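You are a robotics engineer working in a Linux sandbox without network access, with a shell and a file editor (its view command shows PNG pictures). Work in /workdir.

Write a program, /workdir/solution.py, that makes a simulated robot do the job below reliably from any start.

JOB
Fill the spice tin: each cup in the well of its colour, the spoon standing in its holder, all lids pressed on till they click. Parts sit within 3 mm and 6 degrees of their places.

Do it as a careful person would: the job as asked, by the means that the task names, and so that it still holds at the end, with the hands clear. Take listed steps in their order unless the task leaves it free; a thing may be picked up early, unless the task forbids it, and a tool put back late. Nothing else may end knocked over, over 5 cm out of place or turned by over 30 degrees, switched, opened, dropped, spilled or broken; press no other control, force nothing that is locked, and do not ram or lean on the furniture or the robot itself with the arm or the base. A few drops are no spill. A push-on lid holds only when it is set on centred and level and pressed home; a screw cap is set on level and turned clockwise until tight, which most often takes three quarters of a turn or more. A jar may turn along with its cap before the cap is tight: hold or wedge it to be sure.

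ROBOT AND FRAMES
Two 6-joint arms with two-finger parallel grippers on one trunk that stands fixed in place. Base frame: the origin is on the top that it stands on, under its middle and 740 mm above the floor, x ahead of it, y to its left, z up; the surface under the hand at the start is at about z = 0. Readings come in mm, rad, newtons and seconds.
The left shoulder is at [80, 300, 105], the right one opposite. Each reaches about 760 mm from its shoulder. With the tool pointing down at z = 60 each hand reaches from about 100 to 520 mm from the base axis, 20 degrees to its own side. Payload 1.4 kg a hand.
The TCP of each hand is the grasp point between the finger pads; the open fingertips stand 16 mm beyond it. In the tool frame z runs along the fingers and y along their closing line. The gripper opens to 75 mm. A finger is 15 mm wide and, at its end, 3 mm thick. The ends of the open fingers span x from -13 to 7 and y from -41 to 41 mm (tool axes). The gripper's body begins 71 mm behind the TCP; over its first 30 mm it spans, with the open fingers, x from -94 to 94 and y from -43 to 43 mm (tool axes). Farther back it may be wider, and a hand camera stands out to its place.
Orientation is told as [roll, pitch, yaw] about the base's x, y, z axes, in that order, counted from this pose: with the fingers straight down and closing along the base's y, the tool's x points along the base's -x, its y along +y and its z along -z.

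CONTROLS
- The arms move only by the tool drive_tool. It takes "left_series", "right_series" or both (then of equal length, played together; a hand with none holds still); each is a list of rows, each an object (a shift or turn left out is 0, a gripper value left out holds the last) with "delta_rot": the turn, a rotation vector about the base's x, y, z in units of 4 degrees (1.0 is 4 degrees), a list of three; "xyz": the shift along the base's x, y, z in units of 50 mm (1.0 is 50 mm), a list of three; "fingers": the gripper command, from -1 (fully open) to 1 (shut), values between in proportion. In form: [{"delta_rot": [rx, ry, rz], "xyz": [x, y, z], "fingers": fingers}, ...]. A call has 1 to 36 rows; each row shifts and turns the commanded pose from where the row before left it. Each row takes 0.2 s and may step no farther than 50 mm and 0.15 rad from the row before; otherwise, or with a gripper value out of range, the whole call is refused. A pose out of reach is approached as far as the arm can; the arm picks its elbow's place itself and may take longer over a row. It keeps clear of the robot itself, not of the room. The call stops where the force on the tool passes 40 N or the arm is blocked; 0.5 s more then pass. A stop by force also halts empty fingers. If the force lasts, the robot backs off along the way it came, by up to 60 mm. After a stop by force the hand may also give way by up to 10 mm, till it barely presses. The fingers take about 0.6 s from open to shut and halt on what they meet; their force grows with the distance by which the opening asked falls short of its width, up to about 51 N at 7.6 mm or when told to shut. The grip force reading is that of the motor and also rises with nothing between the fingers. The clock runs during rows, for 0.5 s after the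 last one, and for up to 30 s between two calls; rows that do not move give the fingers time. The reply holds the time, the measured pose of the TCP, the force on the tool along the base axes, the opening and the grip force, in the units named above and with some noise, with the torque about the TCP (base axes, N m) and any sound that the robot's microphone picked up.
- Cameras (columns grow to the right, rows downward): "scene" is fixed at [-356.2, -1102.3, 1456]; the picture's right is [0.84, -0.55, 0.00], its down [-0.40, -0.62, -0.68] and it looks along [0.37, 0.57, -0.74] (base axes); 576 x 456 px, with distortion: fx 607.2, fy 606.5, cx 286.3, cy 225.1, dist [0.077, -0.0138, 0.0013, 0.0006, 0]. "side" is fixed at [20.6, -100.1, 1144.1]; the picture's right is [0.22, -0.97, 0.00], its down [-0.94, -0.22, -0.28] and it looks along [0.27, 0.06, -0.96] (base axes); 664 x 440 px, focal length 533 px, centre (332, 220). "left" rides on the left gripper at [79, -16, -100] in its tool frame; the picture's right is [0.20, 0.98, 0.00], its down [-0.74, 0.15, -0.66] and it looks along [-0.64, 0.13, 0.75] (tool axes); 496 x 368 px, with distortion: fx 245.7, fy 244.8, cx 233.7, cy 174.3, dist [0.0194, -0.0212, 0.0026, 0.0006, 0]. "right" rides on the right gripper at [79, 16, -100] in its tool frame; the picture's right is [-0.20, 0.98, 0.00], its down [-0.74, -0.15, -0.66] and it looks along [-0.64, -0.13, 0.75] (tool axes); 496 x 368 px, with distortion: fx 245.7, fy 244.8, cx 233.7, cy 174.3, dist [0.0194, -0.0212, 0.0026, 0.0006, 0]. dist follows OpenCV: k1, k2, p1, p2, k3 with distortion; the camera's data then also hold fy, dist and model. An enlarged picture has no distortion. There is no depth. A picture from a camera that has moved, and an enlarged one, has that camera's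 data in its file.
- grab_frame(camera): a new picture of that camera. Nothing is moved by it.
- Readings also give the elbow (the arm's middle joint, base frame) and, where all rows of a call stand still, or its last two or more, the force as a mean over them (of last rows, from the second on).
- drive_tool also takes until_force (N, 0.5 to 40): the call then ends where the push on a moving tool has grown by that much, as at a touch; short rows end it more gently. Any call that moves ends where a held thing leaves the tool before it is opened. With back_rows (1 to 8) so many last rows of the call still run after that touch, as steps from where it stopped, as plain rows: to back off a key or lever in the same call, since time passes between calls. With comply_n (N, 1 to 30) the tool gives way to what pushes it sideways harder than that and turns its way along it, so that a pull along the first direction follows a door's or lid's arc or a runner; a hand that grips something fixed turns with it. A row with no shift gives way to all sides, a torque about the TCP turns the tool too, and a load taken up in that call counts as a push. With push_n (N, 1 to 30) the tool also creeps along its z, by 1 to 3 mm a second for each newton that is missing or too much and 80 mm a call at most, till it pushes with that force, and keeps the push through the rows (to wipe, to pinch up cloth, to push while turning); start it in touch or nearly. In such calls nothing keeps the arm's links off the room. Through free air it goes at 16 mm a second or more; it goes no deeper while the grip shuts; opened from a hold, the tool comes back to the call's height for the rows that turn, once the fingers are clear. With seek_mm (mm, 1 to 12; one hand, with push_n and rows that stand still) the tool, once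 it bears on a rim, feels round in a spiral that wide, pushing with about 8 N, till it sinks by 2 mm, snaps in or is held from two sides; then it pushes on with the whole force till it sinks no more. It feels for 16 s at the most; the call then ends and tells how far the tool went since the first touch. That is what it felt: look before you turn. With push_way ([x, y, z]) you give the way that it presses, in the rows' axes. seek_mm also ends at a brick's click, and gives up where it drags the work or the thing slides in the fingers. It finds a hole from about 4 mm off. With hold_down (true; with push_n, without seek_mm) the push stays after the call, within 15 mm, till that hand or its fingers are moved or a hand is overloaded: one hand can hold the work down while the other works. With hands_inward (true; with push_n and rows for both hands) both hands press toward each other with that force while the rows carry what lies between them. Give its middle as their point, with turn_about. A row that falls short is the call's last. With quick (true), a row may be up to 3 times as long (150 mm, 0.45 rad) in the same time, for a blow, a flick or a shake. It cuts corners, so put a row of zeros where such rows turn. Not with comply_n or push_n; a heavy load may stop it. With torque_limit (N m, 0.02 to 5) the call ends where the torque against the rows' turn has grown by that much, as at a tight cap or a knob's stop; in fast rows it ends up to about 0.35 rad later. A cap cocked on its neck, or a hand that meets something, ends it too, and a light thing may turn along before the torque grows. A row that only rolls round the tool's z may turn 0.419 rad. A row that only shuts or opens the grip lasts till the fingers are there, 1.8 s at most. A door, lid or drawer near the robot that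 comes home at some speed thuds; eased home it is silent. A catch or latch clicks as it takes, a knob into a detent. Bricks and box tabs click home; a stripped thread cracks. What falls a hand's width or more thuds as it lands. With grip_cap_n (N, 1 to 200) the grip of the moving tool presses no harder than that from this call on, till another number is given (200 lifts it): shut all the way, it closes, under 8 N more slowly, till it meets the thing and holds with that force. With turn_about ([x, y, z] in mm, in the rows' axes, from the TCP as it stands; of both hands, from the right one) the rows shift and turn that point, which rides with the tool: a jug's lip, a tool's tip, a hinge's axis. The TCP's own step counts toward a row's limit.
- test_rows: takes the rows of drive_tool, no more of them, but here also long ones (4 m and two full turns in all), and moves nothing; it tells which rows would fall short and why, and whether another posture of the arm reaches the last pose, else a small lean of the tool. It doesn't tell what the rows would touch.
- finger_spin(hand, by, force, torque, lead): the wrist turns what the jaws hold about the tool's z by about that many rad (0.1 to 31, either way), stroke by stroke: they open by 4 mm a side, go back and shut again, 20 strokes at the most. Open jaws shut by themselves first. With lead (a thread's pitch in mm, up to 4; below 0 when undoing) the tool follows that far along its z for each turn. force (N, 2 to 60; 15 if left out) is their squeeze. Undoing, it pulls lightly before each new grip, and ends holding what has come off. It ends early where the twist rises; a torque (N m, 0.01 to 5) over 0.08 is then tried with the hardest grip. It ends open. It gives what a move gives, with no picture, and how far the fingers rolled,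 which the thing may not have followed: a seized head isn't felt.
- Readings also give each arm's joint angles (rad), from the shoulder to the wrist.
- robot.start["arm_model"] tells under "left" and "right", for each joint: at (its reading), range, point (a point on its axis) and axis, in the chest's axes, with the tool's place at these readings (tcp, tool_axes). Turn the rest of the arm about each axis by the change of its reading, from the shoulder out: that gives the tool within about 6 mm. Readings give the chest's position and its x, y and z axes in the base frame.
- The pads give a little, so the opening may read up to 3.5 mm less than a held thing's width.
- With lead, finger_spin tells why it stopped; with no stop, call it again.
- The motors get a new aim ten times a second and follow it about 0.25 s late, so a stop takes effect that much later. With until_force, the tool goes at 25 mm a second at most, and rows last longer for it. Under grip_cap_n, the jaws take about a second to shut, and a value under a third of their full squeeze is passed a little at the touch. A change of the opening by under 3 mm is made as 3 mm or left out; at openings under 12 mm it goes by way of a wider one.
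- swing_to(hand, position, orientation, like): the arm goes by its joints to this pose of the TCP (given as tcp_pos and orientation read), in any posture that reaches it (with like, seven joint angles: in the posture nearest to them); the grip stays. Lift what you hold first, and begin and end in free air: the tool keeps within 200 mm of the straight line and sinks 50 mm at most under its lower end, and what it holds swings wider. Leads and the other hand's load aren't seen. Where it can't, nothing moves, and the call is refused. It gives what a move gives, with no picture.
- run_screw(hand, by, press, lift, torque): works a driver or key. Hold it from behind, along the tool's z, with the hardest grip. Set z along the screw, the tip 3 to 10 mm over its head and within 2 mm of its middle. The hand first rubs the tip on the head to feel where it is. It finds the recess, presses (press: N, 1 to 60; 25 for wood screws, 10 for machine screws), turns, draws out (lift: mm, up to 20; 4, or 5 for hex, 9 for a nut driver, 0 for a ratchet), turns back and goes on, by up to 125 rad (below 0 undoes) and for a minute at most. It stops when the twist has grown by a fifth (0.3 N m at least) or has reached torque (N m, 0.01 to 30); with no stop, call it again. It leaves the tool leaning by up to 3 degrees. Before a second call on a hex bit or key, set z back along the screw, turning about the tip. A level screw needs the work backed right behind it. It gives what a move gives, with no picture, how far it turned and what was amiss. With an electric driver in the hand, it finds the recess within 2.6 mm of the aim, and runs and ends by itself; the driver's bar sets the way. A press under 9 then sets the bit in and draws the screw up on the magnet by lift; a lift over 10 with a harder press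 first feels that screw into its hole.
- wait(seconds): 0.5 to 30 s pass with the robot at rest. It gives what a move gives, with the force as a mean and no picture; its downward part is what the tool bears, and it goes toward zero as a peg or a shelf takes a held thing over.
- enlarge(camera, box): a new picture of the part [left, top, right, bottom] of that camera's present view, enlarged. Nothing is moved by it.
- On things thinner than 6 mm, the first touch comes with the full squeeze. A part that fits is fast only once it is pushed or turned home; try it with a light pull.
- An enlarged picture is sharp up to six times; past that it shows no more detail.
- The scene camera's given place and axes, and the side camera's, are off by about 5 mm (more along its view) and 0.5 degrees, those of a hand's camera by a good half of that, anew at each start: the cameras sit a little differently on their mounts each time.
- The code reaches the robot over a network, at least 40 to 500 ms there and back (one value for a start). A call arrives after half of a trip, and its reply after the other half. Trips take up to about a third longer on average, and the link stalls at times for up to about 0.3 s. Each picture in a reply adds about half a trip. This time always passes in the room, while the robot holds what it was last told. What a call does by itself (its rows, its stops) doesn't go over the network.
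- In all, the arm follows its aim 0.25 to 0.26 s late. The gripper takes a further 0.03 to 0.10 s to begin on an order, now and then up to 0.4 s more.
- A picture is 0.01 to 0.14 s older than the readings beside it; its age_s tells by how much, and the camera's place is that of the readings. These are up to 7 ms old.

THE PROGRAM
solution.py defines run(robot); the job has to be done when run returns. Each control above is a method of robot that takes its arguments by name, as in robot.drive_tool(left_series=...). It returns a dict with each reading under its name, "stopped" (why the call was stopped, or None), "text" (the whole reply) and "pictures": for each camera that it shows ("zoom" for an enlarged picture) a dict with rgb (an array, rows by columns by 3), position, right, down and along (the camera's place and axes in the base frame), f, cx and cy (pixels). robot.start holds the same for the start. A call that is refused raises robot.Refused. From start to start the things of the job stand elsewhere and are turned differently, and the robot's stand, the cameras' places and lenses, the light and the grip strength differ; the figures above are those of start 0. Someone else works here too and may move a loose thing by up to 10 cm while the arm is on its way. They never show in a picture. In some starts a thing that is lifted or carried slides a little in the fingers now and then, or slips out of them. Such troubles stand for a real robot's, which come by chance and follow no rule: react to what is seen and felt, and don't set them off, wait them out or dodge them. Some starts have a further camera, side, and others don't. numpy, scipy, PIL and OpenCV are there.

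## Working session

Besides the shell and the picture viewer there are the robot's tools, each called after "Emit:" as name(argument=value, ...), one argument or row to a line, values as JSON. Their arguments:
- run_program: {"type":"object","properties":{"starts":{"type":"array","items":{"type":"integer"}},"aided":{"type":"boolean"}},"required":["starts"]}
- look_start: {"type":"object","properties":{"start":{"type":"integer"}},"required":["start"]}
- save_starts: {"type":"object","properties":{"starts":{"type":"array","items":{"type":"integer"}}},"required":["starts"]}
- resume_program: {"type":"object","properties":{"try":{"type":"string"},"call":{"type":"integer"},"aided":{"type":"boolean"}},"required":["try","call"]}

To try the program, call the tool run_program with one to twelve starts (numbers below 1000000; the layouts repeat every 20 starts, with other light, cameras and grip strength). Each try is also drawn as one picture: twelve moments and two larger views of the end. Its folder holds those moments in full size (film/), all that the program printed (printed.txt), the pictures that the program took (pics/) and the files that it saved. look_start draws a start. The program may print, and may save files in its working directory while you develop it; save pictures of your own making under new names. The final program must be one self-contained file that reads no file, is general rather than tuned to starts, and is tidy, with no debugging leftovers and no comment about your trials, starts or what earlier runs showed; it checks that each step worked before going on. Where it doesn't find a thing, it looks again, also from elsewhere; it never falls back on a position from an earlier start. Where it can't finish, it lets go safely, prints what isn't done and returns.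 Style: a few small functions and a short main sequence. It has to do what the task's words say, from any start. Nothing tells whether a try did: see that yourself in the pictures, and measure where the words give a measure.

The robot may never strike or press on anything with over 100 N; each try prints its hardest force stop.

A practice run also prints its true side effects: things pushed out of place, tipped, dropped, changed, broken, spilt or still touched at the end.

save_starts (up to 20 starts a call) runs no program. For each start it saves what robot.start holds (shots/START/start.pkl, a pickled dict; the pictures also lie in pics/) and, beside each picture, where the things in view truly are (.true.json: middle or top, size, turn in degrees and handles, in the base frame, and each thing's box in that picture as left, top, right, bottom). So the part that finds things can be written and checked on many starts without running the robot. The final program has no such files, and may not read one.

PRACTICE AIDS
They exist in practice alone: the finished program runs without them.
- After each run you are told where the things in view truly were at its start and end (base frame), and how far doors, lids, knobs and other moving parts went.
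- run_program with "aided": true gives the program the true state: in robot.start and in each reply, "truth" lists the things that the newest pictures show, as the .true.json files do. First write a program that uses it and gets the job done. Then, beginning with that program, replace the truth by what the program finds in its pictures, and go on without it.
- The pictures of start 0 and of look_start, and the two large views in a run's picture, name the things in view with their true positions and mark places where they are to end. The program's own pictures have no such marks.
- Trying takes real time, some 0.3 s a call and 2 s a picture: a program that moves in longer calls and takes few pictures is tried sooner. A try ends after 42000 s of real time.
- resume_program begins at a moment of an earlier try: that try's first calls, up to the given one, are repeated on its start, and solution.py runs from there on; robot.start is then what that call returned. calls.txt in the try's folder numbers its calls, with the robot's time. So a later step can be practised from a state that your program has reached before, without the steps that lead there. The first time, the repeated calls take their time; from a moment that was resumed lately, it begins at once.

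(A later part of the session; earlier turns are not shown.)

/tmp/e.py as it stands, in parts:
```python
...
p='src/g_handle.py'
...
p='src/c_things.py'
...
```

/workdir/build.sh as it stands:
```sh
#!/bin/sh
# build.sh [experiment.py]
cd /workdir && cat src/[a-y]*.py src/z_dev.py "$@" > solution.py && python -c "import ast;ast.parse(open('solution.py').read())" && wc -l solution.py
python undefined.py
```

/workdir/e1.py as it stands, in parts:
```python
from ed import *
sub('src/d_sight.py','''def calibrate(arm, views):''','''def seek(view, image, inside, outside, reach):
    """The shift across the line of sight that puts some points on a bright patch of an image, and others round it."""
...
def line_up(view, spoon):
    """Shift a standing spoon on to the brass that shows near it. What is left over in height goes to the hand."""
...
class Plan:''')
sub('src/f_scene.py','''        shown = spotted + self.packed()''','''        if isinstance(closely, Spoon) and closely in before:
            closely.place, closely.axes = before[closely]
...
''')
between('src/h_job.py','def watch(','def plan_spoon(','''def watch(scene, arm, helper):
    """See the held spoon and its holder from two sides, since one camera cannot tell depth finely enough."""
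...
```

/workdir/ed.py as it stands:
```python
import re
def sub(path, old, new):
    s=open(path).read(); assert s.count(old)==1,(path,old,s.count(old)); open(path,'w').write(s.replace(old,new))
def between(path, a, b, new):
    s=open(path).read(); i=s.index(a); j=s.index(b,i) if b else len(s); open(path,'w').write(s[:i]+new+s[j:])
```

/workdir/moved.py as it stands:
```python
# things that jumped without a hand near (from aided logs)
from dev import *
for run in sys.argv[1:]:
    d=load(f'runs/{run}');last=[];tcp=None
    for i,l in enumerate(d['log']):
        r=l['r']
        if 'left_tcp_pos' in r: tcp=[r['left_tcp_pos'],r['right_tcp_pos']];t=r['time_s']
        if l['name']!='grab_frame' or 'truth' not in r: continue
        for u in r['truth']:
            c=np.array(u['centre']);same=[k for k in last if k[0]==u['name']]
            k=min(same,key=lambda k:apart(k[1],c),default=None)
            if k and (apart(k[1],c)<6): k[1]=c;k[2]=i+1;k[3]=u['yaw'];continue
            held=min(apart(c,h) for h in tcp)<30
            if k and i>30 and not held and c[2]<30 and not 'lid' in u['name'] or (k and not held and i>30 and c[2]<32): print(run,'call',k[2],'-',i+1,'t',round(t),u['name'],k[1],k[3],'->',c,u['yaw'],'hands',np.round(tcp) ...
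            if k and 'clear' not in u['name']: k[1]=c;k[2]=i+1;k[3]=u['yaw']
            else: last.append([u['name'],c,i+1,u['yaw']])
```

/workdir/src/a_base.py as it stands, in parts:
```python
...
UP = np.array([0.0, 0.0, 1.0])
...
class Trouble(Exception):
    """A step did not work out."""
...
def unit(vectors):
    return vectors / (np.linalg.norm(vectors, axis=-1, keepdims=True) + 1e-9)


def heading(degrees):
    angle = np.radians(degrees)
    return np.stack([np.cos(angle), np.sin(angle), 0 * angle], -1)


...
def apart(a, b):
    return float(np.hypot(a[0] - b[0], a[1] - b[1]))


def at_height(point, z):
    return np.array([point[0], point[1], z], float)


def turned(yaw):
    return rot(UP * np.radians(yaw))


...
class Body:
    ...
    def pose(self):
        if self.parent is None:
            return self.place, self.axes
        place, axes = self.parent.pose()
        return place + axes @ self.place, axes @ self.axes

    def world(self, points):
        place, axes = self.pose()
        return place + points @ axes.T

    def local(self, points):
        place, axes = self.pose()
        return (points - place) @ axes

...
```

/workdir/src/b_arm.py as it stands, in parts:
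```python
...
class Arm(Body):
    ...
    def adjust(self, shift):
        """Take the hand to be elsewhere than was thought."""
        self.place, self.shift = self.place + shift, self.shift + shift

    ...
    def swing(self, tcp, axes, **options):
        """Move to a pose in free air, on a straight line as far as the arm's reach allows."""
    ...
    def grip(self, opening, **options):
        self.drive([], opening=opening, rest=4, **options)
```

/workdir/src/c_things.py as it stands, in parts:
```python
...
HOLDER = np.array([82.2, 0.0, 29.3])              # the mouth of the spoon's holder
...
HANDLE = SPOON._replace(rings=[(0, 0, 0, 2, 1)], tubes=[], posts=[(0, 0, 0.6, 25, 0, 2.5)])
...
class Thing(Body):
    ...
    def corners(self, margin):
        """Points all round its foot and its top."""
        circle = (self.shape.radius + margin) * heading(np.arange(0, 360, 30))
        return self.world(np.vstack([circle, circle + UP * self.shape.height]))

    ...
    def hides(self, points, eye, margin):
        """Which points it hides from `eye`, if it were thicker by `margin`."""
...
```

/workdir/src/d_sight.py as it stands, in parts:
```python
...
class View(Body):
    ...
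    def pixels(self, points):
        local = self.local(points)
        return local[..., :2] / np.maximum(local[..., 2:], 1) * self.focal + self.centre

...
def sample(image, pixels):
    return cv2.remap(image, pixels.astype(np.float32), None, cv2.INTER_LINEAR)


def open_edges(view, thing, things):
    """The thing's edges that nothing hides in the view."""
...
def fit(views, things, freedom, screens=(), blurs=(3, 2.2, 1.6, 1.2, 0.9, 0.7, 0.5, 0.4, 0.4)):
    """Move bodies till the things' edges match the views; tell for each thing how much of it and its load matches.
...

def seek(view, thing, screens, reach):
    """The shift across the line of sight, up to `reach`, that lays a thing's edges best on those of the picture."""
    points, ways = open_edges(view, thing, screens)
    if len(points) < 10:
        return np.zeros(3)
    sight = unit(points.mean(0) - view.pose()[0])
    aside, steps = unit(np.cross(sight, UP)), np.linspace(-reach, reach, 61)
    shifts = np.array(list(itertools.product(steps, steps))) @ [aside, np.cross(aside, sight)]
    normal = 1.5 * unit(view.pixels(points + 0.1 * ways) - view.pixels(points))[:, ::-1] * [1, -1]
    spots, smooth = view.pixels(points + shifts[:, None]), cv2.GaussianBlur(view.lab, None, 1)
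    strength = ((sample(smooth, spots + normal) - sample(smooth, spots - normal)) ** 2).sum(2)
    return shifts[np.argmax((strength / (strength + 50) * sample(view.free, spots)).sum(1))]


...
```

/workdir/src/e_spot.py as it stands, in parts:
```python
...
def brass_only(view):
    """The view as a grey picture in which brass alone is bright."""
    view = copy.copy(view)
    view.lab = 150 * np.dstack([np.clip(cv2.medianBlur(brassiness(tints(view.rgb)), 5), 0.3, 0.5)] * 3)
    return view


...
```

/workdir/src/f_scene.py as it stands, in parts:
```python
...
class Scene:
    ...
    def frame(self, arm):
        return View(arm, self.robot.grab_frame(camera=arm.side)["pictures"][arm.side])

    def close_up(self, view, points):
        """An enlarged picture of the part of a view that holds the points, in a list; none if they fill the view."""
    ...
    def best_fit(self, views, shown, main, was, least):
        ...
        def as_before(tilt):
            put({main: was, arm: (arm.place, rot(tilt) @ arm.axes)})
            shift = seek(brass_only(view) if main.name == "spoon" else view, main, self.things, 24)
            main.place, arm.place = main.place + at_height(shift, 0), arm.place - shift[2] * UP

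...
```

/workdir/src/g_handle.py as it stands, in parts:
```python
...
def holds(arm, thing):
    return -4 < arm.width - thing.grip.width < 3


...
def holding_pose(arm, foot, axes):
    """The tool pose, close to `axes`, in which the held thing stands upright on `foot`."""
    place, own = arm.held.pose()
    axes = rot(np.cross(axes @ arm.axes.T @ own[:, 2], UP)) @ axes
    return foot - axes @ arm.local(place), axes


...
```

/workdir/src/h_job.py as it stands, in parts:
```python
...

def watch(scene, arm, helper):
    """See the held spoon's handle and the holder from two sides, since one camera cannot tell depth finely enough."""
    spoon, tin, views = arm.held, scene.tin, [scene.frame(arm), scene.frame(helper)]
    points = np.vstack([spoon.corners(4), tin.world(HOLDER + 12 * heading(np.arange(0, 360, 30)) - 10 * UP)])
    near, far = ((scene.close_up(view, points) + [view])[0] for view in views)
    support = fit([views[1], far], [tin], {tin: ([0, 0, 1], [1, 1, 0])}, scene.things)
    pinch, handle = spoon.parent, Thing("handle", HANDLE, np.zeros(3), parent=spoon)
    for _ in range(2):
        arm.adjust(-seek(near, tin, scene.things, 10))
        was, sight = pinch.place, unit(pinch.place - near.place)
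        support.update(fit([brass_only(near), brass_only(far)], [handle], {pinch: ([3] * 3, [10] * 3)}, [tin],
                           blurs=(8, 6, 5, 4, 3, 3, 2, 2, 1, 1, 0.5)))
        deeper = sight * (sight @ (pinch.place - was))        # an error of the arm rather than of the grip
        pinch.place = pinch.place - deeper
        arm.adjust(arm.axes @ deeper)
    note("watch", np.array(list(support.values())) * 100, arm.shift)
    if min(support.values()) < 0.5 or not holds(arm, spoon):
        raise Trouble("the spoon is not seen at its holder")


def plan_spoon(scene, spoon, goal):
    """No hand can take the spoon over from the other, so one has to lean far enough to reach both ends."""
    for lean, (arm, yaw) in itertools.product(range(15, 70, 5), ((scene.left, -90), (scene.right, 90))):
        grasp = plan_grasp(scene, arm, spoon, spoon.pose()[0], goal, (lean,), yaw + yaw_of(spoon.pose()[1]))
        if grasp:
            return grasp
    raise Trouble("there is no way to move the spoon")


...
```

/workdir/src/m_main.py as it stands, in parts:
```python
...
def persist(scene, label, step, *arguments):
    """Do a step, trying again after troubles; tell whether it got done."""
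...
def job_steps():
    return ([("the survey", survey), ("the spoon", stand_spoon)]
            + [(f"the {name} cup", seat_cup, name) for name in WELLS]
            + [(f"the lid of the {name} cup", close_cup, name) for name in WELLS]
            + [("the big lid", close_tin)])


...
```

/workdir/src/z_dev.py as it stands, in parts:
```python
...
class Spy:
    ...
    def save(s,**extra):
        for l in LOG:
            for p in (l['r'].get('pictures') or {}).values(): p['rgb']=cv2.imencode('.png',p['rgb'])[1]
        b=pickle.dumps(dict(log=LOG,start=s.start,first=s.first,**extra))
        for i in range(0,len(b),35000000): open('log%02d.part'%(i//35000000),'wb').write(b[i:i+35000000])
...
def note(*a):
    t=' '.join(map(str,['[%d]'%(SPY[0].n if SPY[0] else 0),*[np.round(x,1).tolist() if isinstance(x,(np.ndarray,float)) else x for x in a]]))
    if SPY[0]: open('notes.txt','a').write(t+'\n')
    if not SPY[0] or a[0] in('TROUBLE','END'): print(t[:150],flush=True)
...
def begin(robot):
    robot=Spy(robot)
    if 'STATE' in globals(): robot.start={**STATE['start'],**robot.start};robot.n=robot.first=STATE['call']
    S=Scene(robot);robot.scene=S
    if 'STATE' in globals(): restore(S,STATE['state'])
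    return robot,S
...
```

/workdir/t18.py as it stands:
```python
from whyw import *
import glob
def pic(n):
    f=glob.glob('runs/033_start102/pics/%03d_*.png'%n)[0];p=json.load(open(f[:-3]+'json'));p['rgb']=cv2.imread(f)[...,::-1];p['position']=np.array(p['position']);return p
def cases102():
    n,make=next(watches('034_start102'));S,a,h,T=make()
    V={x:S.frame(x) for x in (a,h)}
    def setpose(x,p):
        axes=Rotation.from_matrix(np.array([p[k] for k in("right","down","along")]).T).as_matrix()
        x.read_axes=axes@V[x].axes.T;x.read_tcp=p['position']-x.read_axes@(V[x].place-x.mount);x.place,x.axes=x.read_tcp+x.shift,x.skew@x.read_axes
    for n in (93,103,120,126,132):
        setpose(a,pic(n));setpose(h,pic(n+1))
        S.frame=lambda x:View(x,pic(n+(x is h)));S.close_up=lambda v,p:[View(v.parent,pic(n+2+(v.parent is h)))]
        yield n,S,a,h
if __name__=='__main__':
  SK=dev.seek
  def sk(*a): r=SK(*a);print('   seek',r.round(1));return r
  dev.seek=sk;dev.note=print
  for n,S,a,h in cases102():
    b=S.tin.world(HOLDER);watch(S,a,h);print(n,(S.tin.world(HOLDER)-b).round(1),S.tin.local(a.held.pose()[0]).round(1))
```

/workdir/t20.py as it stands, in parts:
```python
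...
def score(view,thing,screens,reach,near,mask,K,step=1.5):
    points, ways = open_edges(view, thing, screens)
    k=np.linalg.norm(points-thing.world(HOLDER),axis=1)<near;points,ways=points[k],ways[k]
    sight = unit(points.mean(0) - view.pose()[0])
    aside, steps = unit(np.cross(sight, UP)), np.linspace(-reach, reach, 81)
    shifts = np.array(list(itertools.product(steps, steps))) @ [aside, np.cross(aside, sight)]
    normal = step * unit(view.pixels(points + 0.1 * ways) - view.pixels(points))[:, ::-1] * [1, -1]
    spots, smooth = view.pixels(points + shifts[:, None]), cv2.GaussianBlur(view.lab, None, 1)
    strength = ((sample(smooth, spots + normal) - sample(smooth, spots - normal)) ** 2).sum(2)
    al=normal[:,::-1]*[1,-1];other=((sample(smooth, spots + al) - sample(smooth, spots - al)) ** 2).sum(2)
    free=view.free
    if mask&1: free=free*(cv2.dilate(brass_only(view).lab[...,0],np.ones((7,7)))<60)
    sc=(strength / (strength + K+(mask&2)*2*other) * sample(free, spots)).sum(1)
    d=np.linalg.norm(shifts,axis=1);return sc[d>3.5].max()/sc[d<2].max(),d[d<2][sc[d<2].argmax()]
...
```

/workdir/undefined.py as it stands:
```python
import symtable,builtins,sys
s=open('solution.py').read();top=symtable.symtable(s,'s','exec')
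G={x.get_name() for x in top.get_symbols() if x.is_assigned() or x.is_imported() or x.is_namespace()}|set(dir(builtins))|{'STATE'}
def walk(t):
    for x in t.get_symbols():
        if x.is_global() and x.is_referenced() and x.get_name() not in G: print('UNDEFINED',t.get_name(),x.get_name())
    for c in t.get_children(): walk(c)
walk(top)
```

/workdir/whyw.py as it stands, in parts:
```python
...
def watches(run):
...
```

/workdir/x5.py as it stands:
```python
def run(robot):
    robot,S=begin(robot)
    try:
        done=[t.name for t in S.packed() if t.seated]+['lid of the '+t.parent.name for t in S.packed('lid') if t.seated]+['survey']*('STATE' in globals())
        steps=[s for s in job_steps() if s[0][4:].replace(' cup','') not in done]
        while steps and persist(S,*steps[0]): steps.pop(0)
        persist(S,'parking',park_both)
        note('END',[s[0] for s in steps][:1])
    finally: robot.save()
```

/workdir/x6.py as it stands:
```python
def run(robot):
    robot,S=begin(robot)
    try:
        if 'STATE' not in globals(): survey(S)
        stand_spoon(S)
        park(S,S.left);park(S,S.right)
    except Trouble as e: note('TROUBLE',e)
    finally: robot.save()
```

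```bash
cd /workdir && python - <<'E'
from ed import *
sub('src/d_sight.py','''def seek(view, thing, screens, reach):
    """The shift across the line of sight, up to `reach`, that lays a thing's edges best on those of the picture."""
    points, ways = open_edges(view, thing, screens)
''','''def seek(view, points, ways, reach):
    """The shift across the line of sight, up to `reach`, that lays edges best on those of the picture."""
''')
sub('src/d_sight.py','np.linspace(-reach, reach, 61)','np.linspace(-reach, reach, 81)')
sub('src/d_sight.py','''    return shifts[np.argmax((strength / (strength + 50) * sample(view.free, spots)).sum(1))]
''','''    match = (strength / (strength + 50) * sample(view.free, spots)).sum(1)
    return shifts[np.argmax(match / (4 * reach + np.linalg.norm(shifts, axis=1)))]
''')
sub('src/f_scene.py','''seek(brass_only(view) if main.name == "spoon" else view, main, self.things, 24)''','''seek(brass_only(view) if main.name == "spoon" else view, *open_edges(view, main, self.things), 24)''')
between('src/h_job.py','def watch(','def plan_spoon(','''def line_up(scene, arm, view):
    """Correct the hand's place by where its camera shows the holder and the rim just behind it."""
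    points, ways = open_edges(view, scene.tin, scene.things)
    close = np.linalg.norm(points - scene.tin.world(HOLDER), axis=1) < 32
    arm.adjust(-seek(view, points[close], ways[close], 14))


def tip_shows_wrongly(spoon, tin, brass):
    """Whether there is brass where the holder ought to hide the spoon's tip."""
    tip = spoon.world(1.5 * UP[None])
    return tin.hides(tip, brass.pose()[0], -1.5)[0] and sample(brass.lab, brass.pixels(tip)[None]).max() > 60


def watch(scene, arm, helper):
    """See the held spoon's handle and the holder from two sides, since one camera cannot tell depth finely enough."""
    spoon, tin, views = arm.held, scene.tin, [scene.frame(arm), scene.frame(helper)]
    points = np.vstack([spoon.corners(4), tin.world(HOLDER + 12 * heading(np.arange(0, 360, 30)) - 10 * UP)])
    near, far = ((scene.close_up(view, points) + [view])[0] for view in views)
    support, brass = fit([views[1], far], [tin], {tin: ([0, 0, 1], [1, 1, 0])}, scene.things), []
    pinch, handle = spoon.parent, Thing("handle", HANDLE, np.zeros(3), parent=spoon)
    for _ in range(2):
        line_up(scene, arm, near)
        was, sight = pinch.place, unit(pinch.place - near.place)
        support.update(fit(brass, [handle], {pinch: ([3] * 3, [10] * 3)}, [tin], (8, 6, 5, 4, 3, 3, 2, 2, 1, 1, 0.5)))
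        deeper = sight * (sight @ (pinch.place - was))        # an error of the arm rather than of the grip
        pinch.place = pinch.place - deeper
        arm.adjust(arm.axes @ deeper)
    note("watch", np.array(list(support.values())) * 100, arm.shift, [bool(tip_shows_wrongly(spoon, tin, view)) for view in brass])
    if min(support.values()) < 0.5 or not holds(arm, spoon):
        raise Trouble("the spoon is not seen at its holder")
    if any(tip_shows_wrongly(spoon, tin, view) for view in brass):
        raise Trouble("the spoon's tip is not where it seemed to be")


''')
sub('src/h_job.py','''    support, brass = fit([views[1], far], [tin], {tin: ([0, 0, 1], [1, 1, 0])}, scene.things), []
''','''    brass = brass_only(near), brass_only(far)
    support = fit([views[1], far], [tin], {tin: ([0, 0, 1], [1, 1, 0])}, scene.things)
''')
E
grep -c "def plan_spoon" src/h_job.py; cat > t21.py <<'E'
from t18 import *
from multiprocessing import Pool
def do(run):
    cv2.setNumThreads(1);R=[]
    for k,(n,make) in enumerate(watches(run)):
        if run=='030_start26' and k>0: break
        S,a,h,T=make();sup=[];dev.note=lambda *x:sup.append(x);err=''
        try: watch(S,a,h)
        except Trouble as e: err=str(e)
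        sp=a.held;t=[t for t in T.values() if 'spoon' in t['name']]
        if not t or 'round spice tin' not in T: continue
        t=t[0];tin=T['round spice tin'];tr=(np.array(t['centre'])-tin['centre'])@turned(tin['yaw']+90)
        R.append((run,n,k,np.r_[S.tin.local(sp.world(UP*26))[:2]-tr[:2],sp.pose()[0][2]-t['foot_top_z'][0]],err,t['foot_top_z'][0]))
    return R
if __name__=='__main__':
    runs=[r for r in sorted(p.split('/')[1] for p in glob.glob('runs/0*/log00.part')) if r>=(sys.argv[1] if len(sys.argv)>1 else '029') and r!='029_start25']
    with Pool(2) as P: A=sum(P.map(do,runs,1),[])
    E=np.array([x[3] for x in A if x[2]]);print(len(A),E.mean(0).round(2),E.std(0).round(2))
    for x in A:
        if np.abs(x[3]).max()>2.2 or x[4]: print(x[:3],x[3].round(1),x[4:])
E
python t21.py; python t18.py | grep -v seek
```

```text
1
73 [ 0.63 -0.02  0.33] [0.52 0.6  0.45]
('029_start29', 106, 2) [ 2.4 -1.6  1. ] ('', 19.0)
('030_start36', 99, 2) [0.9 0.7 1.4] ("the spoon's tip is not where it seemed to be", 24.0)
watch [78.34 82.4 ] [0.36 1.79 0.35] [False, False]
93 [-0.8 -0.3 -0. ] [94.2  8.1 56.4]
watch [77.57 85.85] [-0.54  0.83 -2.25] [False, False]
103 [ 0. -0. -0.] [79.2  1.1 29. ]
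watch [77.16 86.15] [-1.39  0.24 -1.43] [False, False]
120 [-0.  -0.1 -0. ] [73.  -5.7 37.6]
watch [77.86 86.18] [-1.4   0.23 -1.77] [False, False]
126 [-0.  0. -0.] [72.1 -8.8 39.2]
watch [75.35 86.3 ] [-1.18  0.57 -1.46] [False, False]
132 [ 0.  0. -0.] [ 73.  -10.4  30.2]
```

```bash
cd /workdir && python - <<'E'
from ed import *
sub('src/h_job.py','''    tip = spoon.world(1.5 * UP[None])
    return tin.hides(tip, brass.pose()[0], -1.5)[0] and sample(brass.lab, brass.pixels(tip)[None]).max() > 60
''','''    tip, mouth = spoon.world(UP), tin.world(HOLDER)
    inside = apart(tip, mouth) < 4 and tip[2] < mouth[2] - 5.5
    return inside and sample(brass.lab, brass.pixels(tip)[None, None]).max() > 60
''')
E
python t21.py; ./build.sh x6.py
```

```text
73 [ 0.63 -0.02  0.33] [0.52 0.6  0.45]
('029_start29', 106, 2) [ 2.4 -1.6  1. ] ('', 19.0)
1556 solution.py
```

```bash
cd /workdir; ./build.sh x5.py
```

```text
1557 solution.py
```

Emit:
run_program(
  starts=[102,50,51,53,56,57,59,44],
  aided=true,
)

```text
start 102: the program ran to its end; ended at 1594 s after 974 calls; force stops 0; side effects: none; picture: runs/035_start102/film.png
truly, at the start (base frame, mm): round spice tin middle [393.0, -106.0, 25.0], turned -80.0 degrees; mustard cup middle [252.0, 90.0, 25.0], turned -88.0 degrees; masoor cup middle [248.0, 182.0, 25.0], turned -88.0 degrees; turmeric cup middle [245.0, 274.0, 25.0], turned -88.0 degrees; fennel cup middle [241.0, 366.0, 25.0], turned -88.0 degrees; cumin cup middle [356.0, 94.0, 25.0], turned -88.0 degrees; chilli cup middle [352.0, 186.0, 25.0], turned -88.0 degrees; urad cup middle [349.0, 278.0, 25.0], turned -88.0 degrees; clear cup lid middle [345.0, 369.0, 16.0], turned -88.0 degrees; clear cup lid middle [460.0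, 98.0, 16.0], turned -88.0 degrees; clear cup lid middle [456.0, 189.0, 16.0], turned -88.0 degrees; clear cup lid middle [453.0, 281.0, 16.0], turned -88.0 degrees; clear cup lid middle [247.0, -294.0, 16.0], turned -92.0 degrees; clear cup lid middle [351.0, -297.0, 16.0], turned -92.0 degrees; clear cup lid middle [455.0, -300.0, 16.0], turned -92.0 degrees; big window lid middle [344.0, -472.0, 30.0], turned -92.0 degrees
truly, at the end (base frame, mm): round spice tin middle [394.0, -105.0, 25.0], turned -80.0 degrees; little brass spoon middle [476.0, -90.0, 38.0], turned -27.0 degrees; mustard cup middle [442.0, -67.0, 25.0], turned -96.0 degrees; masoor cup middle [336.0, -84.0, 25.0], turned 151.0 degrees; turmeric cup middle [394.0, -105.0, 25.0], turned 175.0 degrees; fennel cup middle [383.0, -45.0, 25.0], turned -135.0 degrees; cumin cup middle [347.0, -146.0, 25.0], turned -169.0 degrees; chilli cup middle [404.0, -165.0, 25.0], turned -124.0 degrees; urad cup middle [451.0, -127.0, 25.0], turned 146.0 degrees; clear cup lid middle [336.0, -84.0, 53.0], turned 157.0 degrees; clear cup lid middle [404.0, -165.0, 53.0], turned -177.0 degrees; clear cup lid middle [347.0, -146.0, 53.0], turned 178.0 degrees; clear cup lid middle [383.0, -45.0, 53.0], turned 175.0 degrees; clear cup lid middle [394.0, -105.0, 53.0], turned -57.0 degrees; clear cup lid middle [451.0, -127.0, 53.0], turned -69.0 degrees; clear cup lid middle [442.0, -67.0, 53.0], turned -60.0 degrees
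[144] TROUBLE the turmeric cup: the turmeric is not to be seen
[974] END []

start 50: the program ran to its end; ended at 986 s after 656 calls; force stops 0; side effects: none; picture: runs/035_start50/film.png
truly, at the start (base frame, mm): round spice tin middle [312.0, -303.0, 25.0], turned -87.0 degrees; little brass spoon middle [418.0, 153.0, 30.0], turned -90.0 degrees; mustard cup middle [210.0, -123.0, 25.0], turned -90.0 degrees; masoor cup middle [210.0, -31.0, 25.0], turned -90.0 degrees; turmeric cup middle [210.0, 61.0, 25.0], turned -90.0 degrees; fennel cup middle [210.0, 153.0, 25.0], turned -90.0 degrees; cumin cup middle [314.0, -123.0, 25.0], turned -90.0 degrees; chilli cup middle [314.0, -31.0, 25.0], turned -90.0 degrees; urad cup middle [314.0, 61.0, 25.0], turned -90.0 degrees; clear cup lid middle [314.0, 153.0, 16.0], turned -90.0 degrees; clear cup lid middle [418.0, -123.0, 16.0], turned -90.0 degrees; clear cup lid middle [418.0, -31.0, 16.0], turned -90.0 degrees; clear cup lid middle [418.0, 61.0, 16.0], turned -90.0 degrees; clear cup lid middle [210.0, -475.0, 16.0], turned -90.0 degrees; clear cup lid middle [314.0, -475.0, 16.0], turned -90.0 degrees; clear cup lid middle [418.0, -475.0, 16.0], turned -90.0 degrees
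truly, at the end (base frame, mm): round spice tin middle [315.0, -303.0, 25.0], turned -87.0 degrees; little brass spoon middle [396.0, -301.0, 38.0], turned 174.0 degrees; mustard cup middle [366.0, -270.0, 25.0], turned -94.0 degrees; masoor cup middle [262.0, -275.0, 25.0], turned 180.0 degrees; turmeric cup middle [314.0, -303.0, 25.0], turned -163.0 degrees; fennel cup middle [313.0, -242.0, 25.0], turned 125.0 degrees; cumin cup middle [264.0, -337.0, 25.0], turned -109.0 degrees; chilli cup middle [319.0, -364.0, 25.0], turned 120.0 degrees; urad cup middle [369.0, -331.0, 25.0], turned 171.0 degrees; clear cup lid middle [262.0, -275.0, 53.0], turned 159.0 degrees; clear cup lid middle [366.0, -270.0, 53.0], turned -110.0 degrees; clear cup lid middle [264.0, -337.0, 53.0], turned -165.0 degrees; clear cup lid middle [313.0, -242.0, 53.0], turned -130.0 degrees; clear cup lid middle [369.0, -331.0, 53.0], turned -46.0 degrees; clear cup lid middle [314.0, -303.0, 53.0], turned -52.0 degrees; clear cup lid middle [319.0, -364.0, 53.0], turned -79.0 degrees
[234] TROUBLE the cumin cup: stopped in row 6 (right hand): the held thing left the tool; the commanded pose is now the measured one
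[656] END []

start 51: the program ran to its end; ended at 1561 s after 876 calls; force stops 0; side effects: none; picture: runs/035_start51/film.png
truly, at the start (base frame, mm): round spice tin middle [400.0, -115.0, 25.0], turned -98.0 degrees; little brass spoon middle [451.0, 371.0, 30.0], turned -88.0 degrees; mustard cup middle [252.0, 89.0, 25.0], turned -88.0 degrees; masoor cup middle [249.0, 181.0, 25.0], turned -88.0 degrees; turmeric cup middle [246.0, 273.0, 25.0], turned -88.0 degrees; fennel cup middle [243.0, 365.0, 25.0], turned -88.0 degrees; cumin cup middle [355.0, 92.0, 25.0], turned -88.0 degrees; chilli cup middle [353.0, 184.0, 25.0], turned -88.0 degrees; urad cup middle [350.0, 276.0, 25.0], turned -88.0 degrees; clear cup lid middle [347.0, 368.0, 16.0], turned -88.0 degrees; clear cup lid middle [459.0, 95.0, 16.0], turned -88.0 degrees; clear cup lid middle [457.0, 187.0, 16.0], turned -88.0 degrees; clear cup lid middle [454.0, 279.0, 16.0], turned -88.0 degrees; clear cup lid middle [239.0, -297.0, 16.0], turned -90.0 degrees; clear cup lid middle [343.0, -297.0, 16.0], turned -90.0 degrees; clear cup lid middle [447.0, -297.0, 16.0], turned -90.0 degrees
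truly, at the end (base frame, mm): round spice tin middle [401.0, -115.0, 25.0], turned -99.0 degrees; little brass spoon middle [481.0, -127.0, 38.0], turned -43.0 degrees; mustard cup middle [458.0, -93.0, 25.0], turned -112.0 degrees; masoor cup middle [353.0, -78.0, 25.0], turned 134.0 degrees; turmeric cup middle [400.0, -116.0, 25.0], turned 167.0 degrees; fennel cup middle [410.0, -54.0, 25.0], turned -144.0 degrees; cumin cup middle [343.0, -138.0, 25.0], turned -124.0 degrees; chilli cup middle [391.0, -176.0, 25.0], turned -143.0 degrees; urad cup middle [448.0, -153.0, 25.0], turned 133.0 degrees; clear cup lid middle [353.0, -78.0, 53.0], turned 158.0 degrees; clear cup lid middle [391.0, -176.0, 53.0], turned -179.0 degrees; clear cup lid middle [343.0, -138.0, 53.0], turned 178.0 degrees; clear cup lid middle [410.0, -54.0, 53.0], turned 171.0 degrees; clear cup lid middle [400.0, -116.0, 53.0], turned -49.0 degrees; clear cup lid middle [448.0, -153.0, 53.0], turned -69.0 degrees; clear cup lid middle [458.0, -93.0, 53.0], turned -63.0 degrees
[876] END []

start 53: the program ran to its end; ended at 1280 s after 742 calls; force stops 0; side effects: none; picture: runs/035_start53/film.png
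truly, at the start (base frame, mm): round spice tin middle [359.0, -201.0, 25.0], turned -79.0 degrees; little brass spoon middle [456.0, 272.0, 30.0], turned -90.0 degrees; mustard cup middle [245.0, -3.0, 25.0], turned -90.0 degrees; masoor cup middle [246.0, 89.0, 25.0], turned -90.0 degrees; turmeric cup middle [247.0, 181.0, 25.0], turned -90.0 degrees; fennel cup middle [248.0, 273.0, 25.0], turned -90.0 degrees; cumin cup middle [349.0, -4.0, 25.0], turned -90.0 degrees; chilli cup middle [350.0, 88.0, 25.0], turned -90.0 degrees; urad cup middle [351.0, 180.0, 25.0], turned -90.0 degrees; clear cup lid middle [352.0, 272.0, 16.0], turned -90.0 degrees; clear cup lid middle [453.0, -4.0, 16.0], turned -90.0 degrees; clear cup lid middle [454.0, 88.0, 16.0], turned -90.0 degrees; clear cup lid middle [455.0, 180.0, 16.0], turned -90.0 degrees; clear cup lid middle [241.0, -400.0, 16.0], turned -87.0 degrees; clear cup lid middle [345.0, -395.0, 16.0], turned -87.0 degrees; clear cup lid middle [449.0, -389.0, 16.0], turned -87.0 degrees
truly, at the end (base frame, mm): round spice tin middle [363.0, -202.0, 25.0], turned -81.0 degrees; little brass spoon middle [445.0, -188.0, 38.0], turned -56.0 degrees; mustard cup middle [409.0, -163.0, 25.0], turned -92.0 degrees; masoor cup middle [305.0, -179.0, 25.0], turned -176.0 degrees; turmeric cup middle [362.0, -201.0, 25.0], turned -84.0 degrees; fennel cup middle [352.0, -141.0, 25.0], turned 92.0 degrees; cumin cup middle [315.0, -241.0, 25.0], turned -117.0 degrees; chilli cup middle [373.0, -262.0, 25.0], turned -54.0 degrees; urad cup middle [420.0, -223.0, 25.0], turned -117.0 degrees; clear cup lid middle [305.0, -179.0, 53.0], turned -172.0 degrees; clear cup lid middle [373.0, -262.0, 53.0], turned -123.0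 degrees; clear cup lid middle [315.0, -241.0, 53.0], turned -166.0 degrees; clear cup lid middle [352.0, -141.0, 53.0], turned -166.0 degrees; clear cup lid middle [409.0, -163.0, 53.0], turned -35.0 degrees; clear cup lid middle [362.0, -201.0, 53.0], turned -51.0 degrees; clear cup lid middle [420.0, -223.0, 53.0], turned -61.0 degrees
[742] END []

start 56: the program ran to its end; ended at 1371 s after 865 calls; force stops 0; side effects: none; picture: runs/035_start56/film.png
truly, at the start (base frame, mm): round spice tin middle [402.0, -98.0, 25.0], turned -90.0 degrees; little brass spoon middle [442.0, 372.0, 30.0], turned -88.0 degrees; mustard cup middle [245.0, 88.0, 25.0], turned -88.0 degrees; masoor cup middle [242.0, 180.0, 25.0], turned -88.0 degrees; turmeric cup middle [238.0, 272.0, 25.0], turned -88.0 degrees; fennel cup middle [234.0, 364.0, 25.0], turned -88.0 degrees; cumin cup middle [349.0, 92.0, 25.0], turned -88.0 degrees; chilli cup middle [346.0, 184.0, 25.0], turned -88.0 degrees; urad cup middle [342.0, 276.0, 25.0], turned -88.0 degrees; clear cup lid middle [338.0, 368.0, 16.0], turned -88.0 degrees; clear cup lid middle [453.0, 96.0, 16.0], turned -88.0 degrees; clear cup lid middle [449.0, 188.0, 16.0], turned -88.0 degrees; clear cup lid middle [446.0, 280.0, 16.0], turned -88.0 degrees; clear cup lid middle [239.0, -269.0, 16.0], turned -91.0 degrees; clear cup lid middle [343.0, -271.0, 16.0], turned -91.0 degrees; clear cup lid middle [447.0, -273.0, 16.0], turned -91.0 degrees
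truly, at the end (base frame, mm): round spice tin middle [403.0, -98.0, 25.0], turned -91.0 degrees; little brass spoon middle [486.0, -100.0, 38.0], turned -38.0 degrees; mustard cup middle [456.0, -68.0, 25.0], turned -97.0 degrees; masoor cup middle [350.0, -67.0, 25.0], turned 142.0 degrees; turmeric cup middle [403.0, -99.0, 25.0], turned 159.0 degrees; fennel cup middle [404.0, -38.0, 25.0], turned -152.0 degrees; cumin cup middle [350.0, -129.0, 25.0], turned -129.0 degrees; chilli cup middle [403.0, -160.0, 25.0], turned -133.0 degrees; urad cup middle [456.0, -129.0, 25.0], turned 132.0 degrees; clear cup lid middle [350.0, -67.0, 53.0], turned 160.0 degrees; clear cup lid middle [403.0, -160.0, 53.0], turned -174.0 degrees; clear cup lid middle [350.0, -129.0, 53.0], turned -179.0 degrees; clear cup lid middle [404.0, -38.0, 53.0], turned 176.0 degrees; clear cup lid middle [403.0, -99.0, 53.0], turned -57.0 degrees; clear cup lid middle [456.0, -129.0, 53.0], turned -74.0 degrees; clear cup lid middle [456.0, -68.0, 53.0], turned -65.0 degrees
[865] END []

start 57: the program ran to its end; ended at 1420 s after 873 calls; force stops 0; side effects: none; picture: runs/035_start57/film.png
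truly, at the start (base frame, mm): round spice tin middle [407.0, -197.0, 25.0], turned -90.0 degrees; little brass spoon middle [468.0, 253.0, 30.0], turned -90.0 degrees; mustard cup middle [260.0, -23.0, 25.0], turned -90.0 degrees; masoor cup middle [260.0, 69.0, 25.0], turned -90.0 degrees; turmeric cup middle [260.0, 161.0, 25.0], turned -90.0 degrees; fennel cup middle [260.0, 253.0, 25.0], turned -90.0 degrees; cumin cup middle [364.0, -23.0, 25.0], turned -90.0 degrees; chilli cup middle [364.0, 69.0, 25.0], turned -90.0 degrees; urad cup middle [364.0, 161.0, 25.0], turned -90.0 degrees; clear cup lid middle [364.0, 253.0, 16.0], turned -90.0 degrees; clear cup lid middle [468.0, -23.0, 16.0], turned -90.0 degrees; clear cup lid middle [468.0, 69.0, 16.0], turned -90.0 degrees; clear cup lid middle [468.0, 161.0, 16.0], turned -90.0 degrees; clear cup lid middle [239.0, -387.0, 16.0], turned -87.0 degrees; clear cup lid middle [343.0, -383.0, 16.0], turned -87.0 degrees; clear cup lid middle [447.0, -378.0, 16.0], turned -87.0 degrees
truly, at the end (base frame, mm): round spice tin middle [410.0, -198.0, 25.0], turned -91.0 degrees; little brass spoon middle [491.0, -200.0, 38.0], turned -32.0 degrees; mustard cup middle [463.0, -168.0, 25.0], turned -104.0 degrees; masoor cup middle [357.0, -167.0, 25.0], turned 178.0 degrees; turmeric cup middle [409.0, -199.0, 25.0], turned -142.0 degrees; fennel cup middle [412.0, -136.0, 25.0], turned -94.0 degrees; cumin cup middle [356.0, -228.0, 25.0], turned -117.0 degrees; chilli cup middle [408.0, -260.0, 25.0], turned -74.0 degrees; urad cup middle [462.0, -230.0, 25.0], turned -174.0 degrees; clear cup lid middle [412.0, -136.0, 53.0], turned -168.0 degrees; clear cup lid middle [463.0, -168.0, 53.0], turned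 -110.0 degrees; clear cup lid middle [408.0, -260.0, 53.0], turned -162.0 degrees; clear cup lid middle [356.0, -228.0, 53.0], turned -168.0 degrees; clear cup lid middle [357.0, -167.0, 53.0], turned -37.0 degrees; clear cup lid middle [409.0, -199.0, 53.0], turned -56.0 degrees; clear cup lid middle [462.0, -230.0, 53.0], turned -65.0 degrees
[222] TROUBLE the urad cup: the urad does not sit right
[873] END []

start 59: the program ran to its end; ended at 1529 s after 886 calls; force stops 0; side effects: none; picture: runs/035_start59/film.png
truly, at the start (base frame, mm): round spice tin middle [310.0, -105.0, 25.0], turned -85.0 degrees; little brass spoon middle [398.0, 365.0, 30.0], turned -91.0 degrees; mustard cup middle [184.0, 94.0, 25.0], turned -91.0 degrees; masoor cup middle [186.0, 186.0, 25.0], turned -91.0 degrees; turmeric cup middle [188.0, 278.0, 25.0], turned -91.0 degrees; fennel cup middle [190.0, 370.0, 25.0], turned -91.0 degrees; cumin cup middle [288.0, 92.0, 25.0], turned -91.0 degrees; chilli cup middle [290.0, 184.0, 25.0], turned -91.0 degrees; urad cup middle [292.0, 275.0, 25.0], turned -91.0 degrees; clear cup lid middle [294.0, 367.0, 16.0], turned -91.0 degrees; clear cup lid middle [392.0, 89.0, 16.0], turned -91.0 degrees; clear cup lid middle [394.0, 181.0, 16.0], turned -91.0 degrees; clear cup lid middle [396.0, 273.0, 16.0], turned -91.0 degrees; clear cup lid middle [198.0, -298.0, 16.0], turned -88.0 degrees; clear cup lid middle [302.0, -294.0, 16.0], turned -88.0 degrees; clear cup lid middle [406.0, -291.0, 16.0], turned -88.0 degrees
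truly, at the end (base frame, mm): round spice tin middle [313.0, -106.0, 25.0], turned -86.0 degrees; little brass spoon middle [394.0, -99.0, 38.0], turned -34.0 degrees; mustard cup middle [363.0, -72.0, 25.0], turned -111.0 degrees; masoor cup middle [258.0, -80.0, 25.0], turned 132.0 degrees; turmeric cup middle [312.0, -106.0, 25.0], turned 152.0 degrees; fennel cup middle [310.0, -45.0, 25.0], turned -168.0 degrees; cumin cup middle [263.0, -141.0, 25.0], turned -131.0 degrees; chilli cup middle [318.0, -167.0, 25.0], turned -125.0 degrees; urad cup middle [369.0, -132.0, 25.0], turned 119.0 degrees; clear cup lid middle [258.0, -80.0, 53.0], turned 164.0 degrees; clear cup lid middle [318.0, -167.0, 53.0], turned -166.0 degrees; clear cup lid middle [263.0, -141.0, 53.0], turned -168.0 degrees; clear cup lid middle [310.0, -45.0, 53.0], turned -177.0 degrees; clear cup lid middle [312.0, -106.0, 53.0], turned -25.0 degrees; clear cup lid middle [369.0, -132.0, 53.0], turned -59.0 degrees; clear cup lid middle [363.0, -72.0, 53.0], turned -51.0 degrees
[886] END []

start 44: the program ran to its end; ended at 1380 s after 788 calls; force stops 0; side effects: none; picture: runs/035_start44/film.png
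truly, at the start (base frame, mm): round spice tin middle [361.0, -272.0, 25.0], turned -89.0 degrees; little brass spoon middle [447.0, 208.0, 30.0], turned -88.0 degrees; mustard cup middle [250.0, -76.0, 25.0], turned -88.0 degrees; masoor cup middle [246.0, 16.0, 25.0], turned -88.0 degrees; turmeric cup middle [242.0, 108.0, 25.0], turned -88.0 degrees; fennel cup middle [239.0, 200.0, 25.0], turned -88.0 degrees; cumin cup middle [354.0, -72.0, 25.0], turned -88.0 degrees; chilli cup middle [350.0, 20.0, 25.0], turned -88.0 degrees; urad cup middle [346.0, 112.0, 25.0], turned -88.0 degrees; clear cup lid middle [343.0, 204.0, 16.0], turned -88.0 degrees; clear cup lid middle [458.0, -68.0, 16.0], turned -88.0 degrees; clear cup lid middle [454.0, 24.0, 16.0], turned -88.0 degrees; clear cup lid middle [450.0, 116.0, 16.0], turned -88.0 degrees; clear cup lid middle [240.0, -447.0, 16.0], turned -89.0 degrees; clear cup lid middle [344.0, -445.0, 16.0], turned -89.0 degrees; clear cup lid middle [448.0, -442.0, 16.0], turned -89.0 degrees
truly, at the end (base frame, mm): round spice tin middle [364.0, -271.0, 25.0], turned -89.0 degrees; little brass spoon middle [445.0, -270.0, 38.0], turned -164.0 degrees; mustard cup middle [416.0, -239.0, 25.0], turned -84.0 degrees; masoor cup middle [310.0, -241.0, 25.0], turned -175.0 degrees; turmeric cup middle [363.0, -271.0, 25.0], turned -147.0 degrees; fennel cup middle [362.0, -210.0, 25.0], turned 116.0 degrees; cumin cup middle [311.0, -303.0, 25.0], turned -113.0 degrees; chilli cup middle [366.0, -333.0, 25.0], turned -63.0 degrees; urad cup middle [417.0, -301.0, 25.0], turned 179.0 degrees; clear cup lid middle [362.0, -210.0, 53.0], turned -168.0 degrees; clear cup lid middle [416.0, -239.0, 53.0], turned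 -108.0 degrees; clear cup lid middle [366.0, -333.0, 53.0], turned -174.0 degrees; clear cup lid middle [310.0, -241.0, 53.0], turned -165.0 degrees; clear cup lid middle [311.0, -303.0, 53.0], turned -50.0 degrees; clear cup lid middle [363.0, -271.0, 53.0], turned -56.0 degrees; clear cup lid middle [417.0, -301.0, 53.0], turned -70.0 degrees
[788] END []
```

```bash
cd /workdir; cat > stats.py <<'E'
import glob,sys,re,collections,json,numpy as np
C=collections.defaultdict(collections.Counter);V=collections.defaultdict(list)
for f in sorted(sum((glob.glob(f'runs/{p}*/notes.txt') for p in sys.argv[1:]),[])):
    run=f.split('/')[1].replace('_start','s');c=collections.Counter();pf=None;ov=0
    for l in open(f):
        w=l.split();k=w[1];c[k]+=1;tag=run+w[0]
        if k=='press': pf=w[2];V['pressF'].append((json.loads(w[3]+w[4]+w[5])[2],tag))
        if k=='over': ov+=1
        if k=='down': C['over'][ov]+=1;ov=0;m=json.loads(''.join(w[2:5]));V['down_y'].append((abs(m[1]),tag));V['down_-z'].append((-m[2],tag));V['down_z'].append((m[2],tag))
        if k=='gripped': m=json.loads(''.join(w[3:6]));V['grip_x w%d'%round(float(w[2])/12)].append((abs(m[0]),tag));V['grip_z w%d'%round(float(w[2])/12)].append((m[2],tag))
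        if k=='sunk': m=json.loads(''.join(w[5:7]));V['sunk_tilt'].append((np.hypot(*m),tag));V['sunk_F'].append((np.linalg.norm(json.loads(''.join(w[7:10]))),tag))
        if k=='DONE':
            kind='big' if 'big' in l else 'lid' if 'lid' in l else 'cup' if 'cup' in l else w[-1]
            if c['mouth']: C['mouth '+kind][c['mouth']]+=1;C['sunk '+kind][c['sunk']]+=1;V['mouths'].append((c['mouth'],tag))
            if pf: C['click '+kind][pf]+=1
            c.clear();pf=None
for k in sorted(C): print(k,sorted(C[k].items()))
for k in sorted(V): v=sorted(V[k]);print(k,'med %.1f'%v[len(v)//2][0],[(round(float(a),1),b) for a,b in v[-3:]])
E
python stats.py 030 031 035; for r in runs/035_* runs/031_*; do echo -n "$r "; python moved.py $(basename $r) | cut -c1-110| head -4; done
```

```text
click big [('10', 8), ('16', 6), ('22', 4)]
click lid [('10', 98), ('16', 27), ('22', 1)]
mouth big [(1, 1), (2, 11), (3, 5), (4, 1)]
mouth cup [(1, 22), (2, 104), (3, 4)]
mouth lid [(1, 37), (2, 55), (3, 24), (4, 6), (5, 4)]
mouth parking [(12, 1)]
mouth spoon [(1, 9), (2, 9), (3, 1)]
over [(1, 218), (2, 159), (3, 49), (4, 4), (5, 1)]
sunk big [(1, 16), (2, 2)]
sunk cup [(1, 130)]
sunk lid [(1, 106), (2, 12), (3, 8)]
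sunk parking [(1, 1)]
sunk spoon [(1, 18), (2, 1)]
down_-z med -0.1 [(2.4, '031s23[111]'), (2.6, '031s35[241]'), (6.5, '031s32[166]')]
down_y med 0.7 [(2.7, '030s31[344]'), (2.8, '030s26[75]'), (2.8, '031s34[308]')]
down_z med 0.1 [(6.5, '031s32[567]'), (6.9, '031s23[344]'), (7.0, '035s57[529]')]
grip_x w0 med 2.0 [(3.0, '031s38[70]'), (3.4, '031s26[77]'), (3.6, '030s29[74]')]
grip_x w1 med 0.8 [(3.4, '031s34[640]'), (3.4, '031s34[773]'), (3.6, '035s51[755]')]
grip_x w2 med 0.7 [(1.1, '031s34[890]'), (1.2, '031s32[846]'), (1.3, '031s23[848]')]
grip_x w5 med 0.9 [(3.0, '030s36[370]'), (3.7, '031s34[410]'), (3.9, '035s59[125]')]
grip_z w0 med 0.1 [(1.0, '035s51[66]'), (2.0, '035s50[69]'), (2.7, '030s29[74]')]
grip_z w1 med 0.1 [(2.4, '031s38[587]'), (2.5, '031s23[604]'), (2.9, '031s26[471]')]
grip_z w2 med 0.4 [(2.0, '031s32[846]'), (2.7, '035s53[708]'), (3.5, '035s44[745]')]
grip_z w5 med -0.8 [(2.2, '035s59[243]'), (2.5, '035s50[274]'), (2.7, '030s29[295]')]
mouths med 2.0 [(5.0, '035s44[662]'), (5.0, '035s57[590]'), (12.0, '030s26[372]')]
pressF med 17.5 [(23.0, '035s53[454]'), (23.8, '031s35[946]'), (24.4, '035s53[634]')]
sunk_F med 5.3 [(10.6, '030s25[498]'), (10.8, '031s32[585]'), (10.9, '035s44[650]')]
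sunk_tilt med 0.4 [(2.1, '031s38[693]'), (2.7, '031s35[794]'), (3.0, '035s51[862]')]
runs/035_start102 035_start102 call 140 - 143 t 219 turmeric cup [170. -36.  21.] -157.0 -> [220. -86.  21.] -161.0 hands [[298.
runs/035_start44 runs/035_start50 runs/035_start51 runs/035_start53 runs/035_start56 runs/035_start57 runs/035_start59 runs/031_start23 031_start23 call 287 - 290 t 579 chilli cup [181. -48.  21.] -135.0 -> [127. -11.  21.] -139.0 hands [[300.0, 
runs/031_start26 runs/031_start32 runs/031_start34 runs/031_start35 031_start35 call 152 - 155 t 252 turmeric cup [185. -41.  21.] -153.0 -> [101.   6.  21.] -153.0 hands [[297.0
runs/031_start38 
```

```bash
cd /workdir && cat > x8.py <<'E'
# drop practice: each thing is let go once somewhere along a carry
_carry=carry;DROP={}
def carry(arm, goal, axes):
    if DROP.get('armed') and (DROP['rng'].random()<0.35 or apart(goal,DROP['S'].tin.place)<90):
        DROP['armed']=False;f=DROP['rng'].uniform(.1,1);tcp,ax=holding_pose(arm, at_height(goal, arm.held.grip.carry + 3), axes)
        F=arm.follow
        def cut(path,**o):
            n=max(2,int(round(f*len(path))));F(path[:n-1]);F(path[n-1:n+1],opening=arm.width+14)
        arm.follow=cut;arm.swing(tcp,ax);del arm.follow
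        arm.grip(0);arm.robot.wait(seconds=2);nm={'lid':'cup lid','big lid':'window'}.get(arm.held.name,arm.held.name)
        T=sum((arm.robot.grab_frame(camera=c)['truth'] for c in('scene',arm.side)),[])
        tin=[t for t in T if 'tin' in t['name']];T=sorted([t for t in T if nm in t['name'] and not (nm=='cup lid' and t['centre'][2]==53 and t['tilt']==0)],key=lambda t:apart(t['centre'],arm.place))
        note('TROUBLE','DROP',arm.held.name,arm.place[:2].round(),*([T[0]['centre'],T[0]['tilt'],'r',tin and round(apart(T[0]['centre'],tin[0]['centre']))] if T else []))
        raise Trouble('left the tool')
    _carry(arm,goal,axes)
_search=search
def search(scene,name):
    if DROP.get('lost')==name: raise Trouble('lost')
    DROP['lost']=name;_search(scene,name);DROP['lost']=None
def report(t):
    note('TROUBLE' if not t.endswith(('lost','left the tool')) else 'T',t[13:])
def run(robot):
    robot,S=begin(robot)
    DROP.update(S=S,rng=np.random.default_rng(int(abs(robot.start['left_tcp_pos'][0]*1000+robot.start['right_tcp_pos'][2]*10))))
    try:
        for step in job_steps():
            if STOP in step[0]: break
            DROP['armed']=WHICH(step[0]);DROP['lost']=None
            if not persist(S,*step): note('TROUBLE','FAILED',step[0])
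        persist(S,'parking',park_both)
    finally: robot.save()
E
echo "STOP='lid';WHICH=lambda s:'cup' in s" > o.py; ./build.sh x8.py o.py
```

```text
1580 solution.py
```

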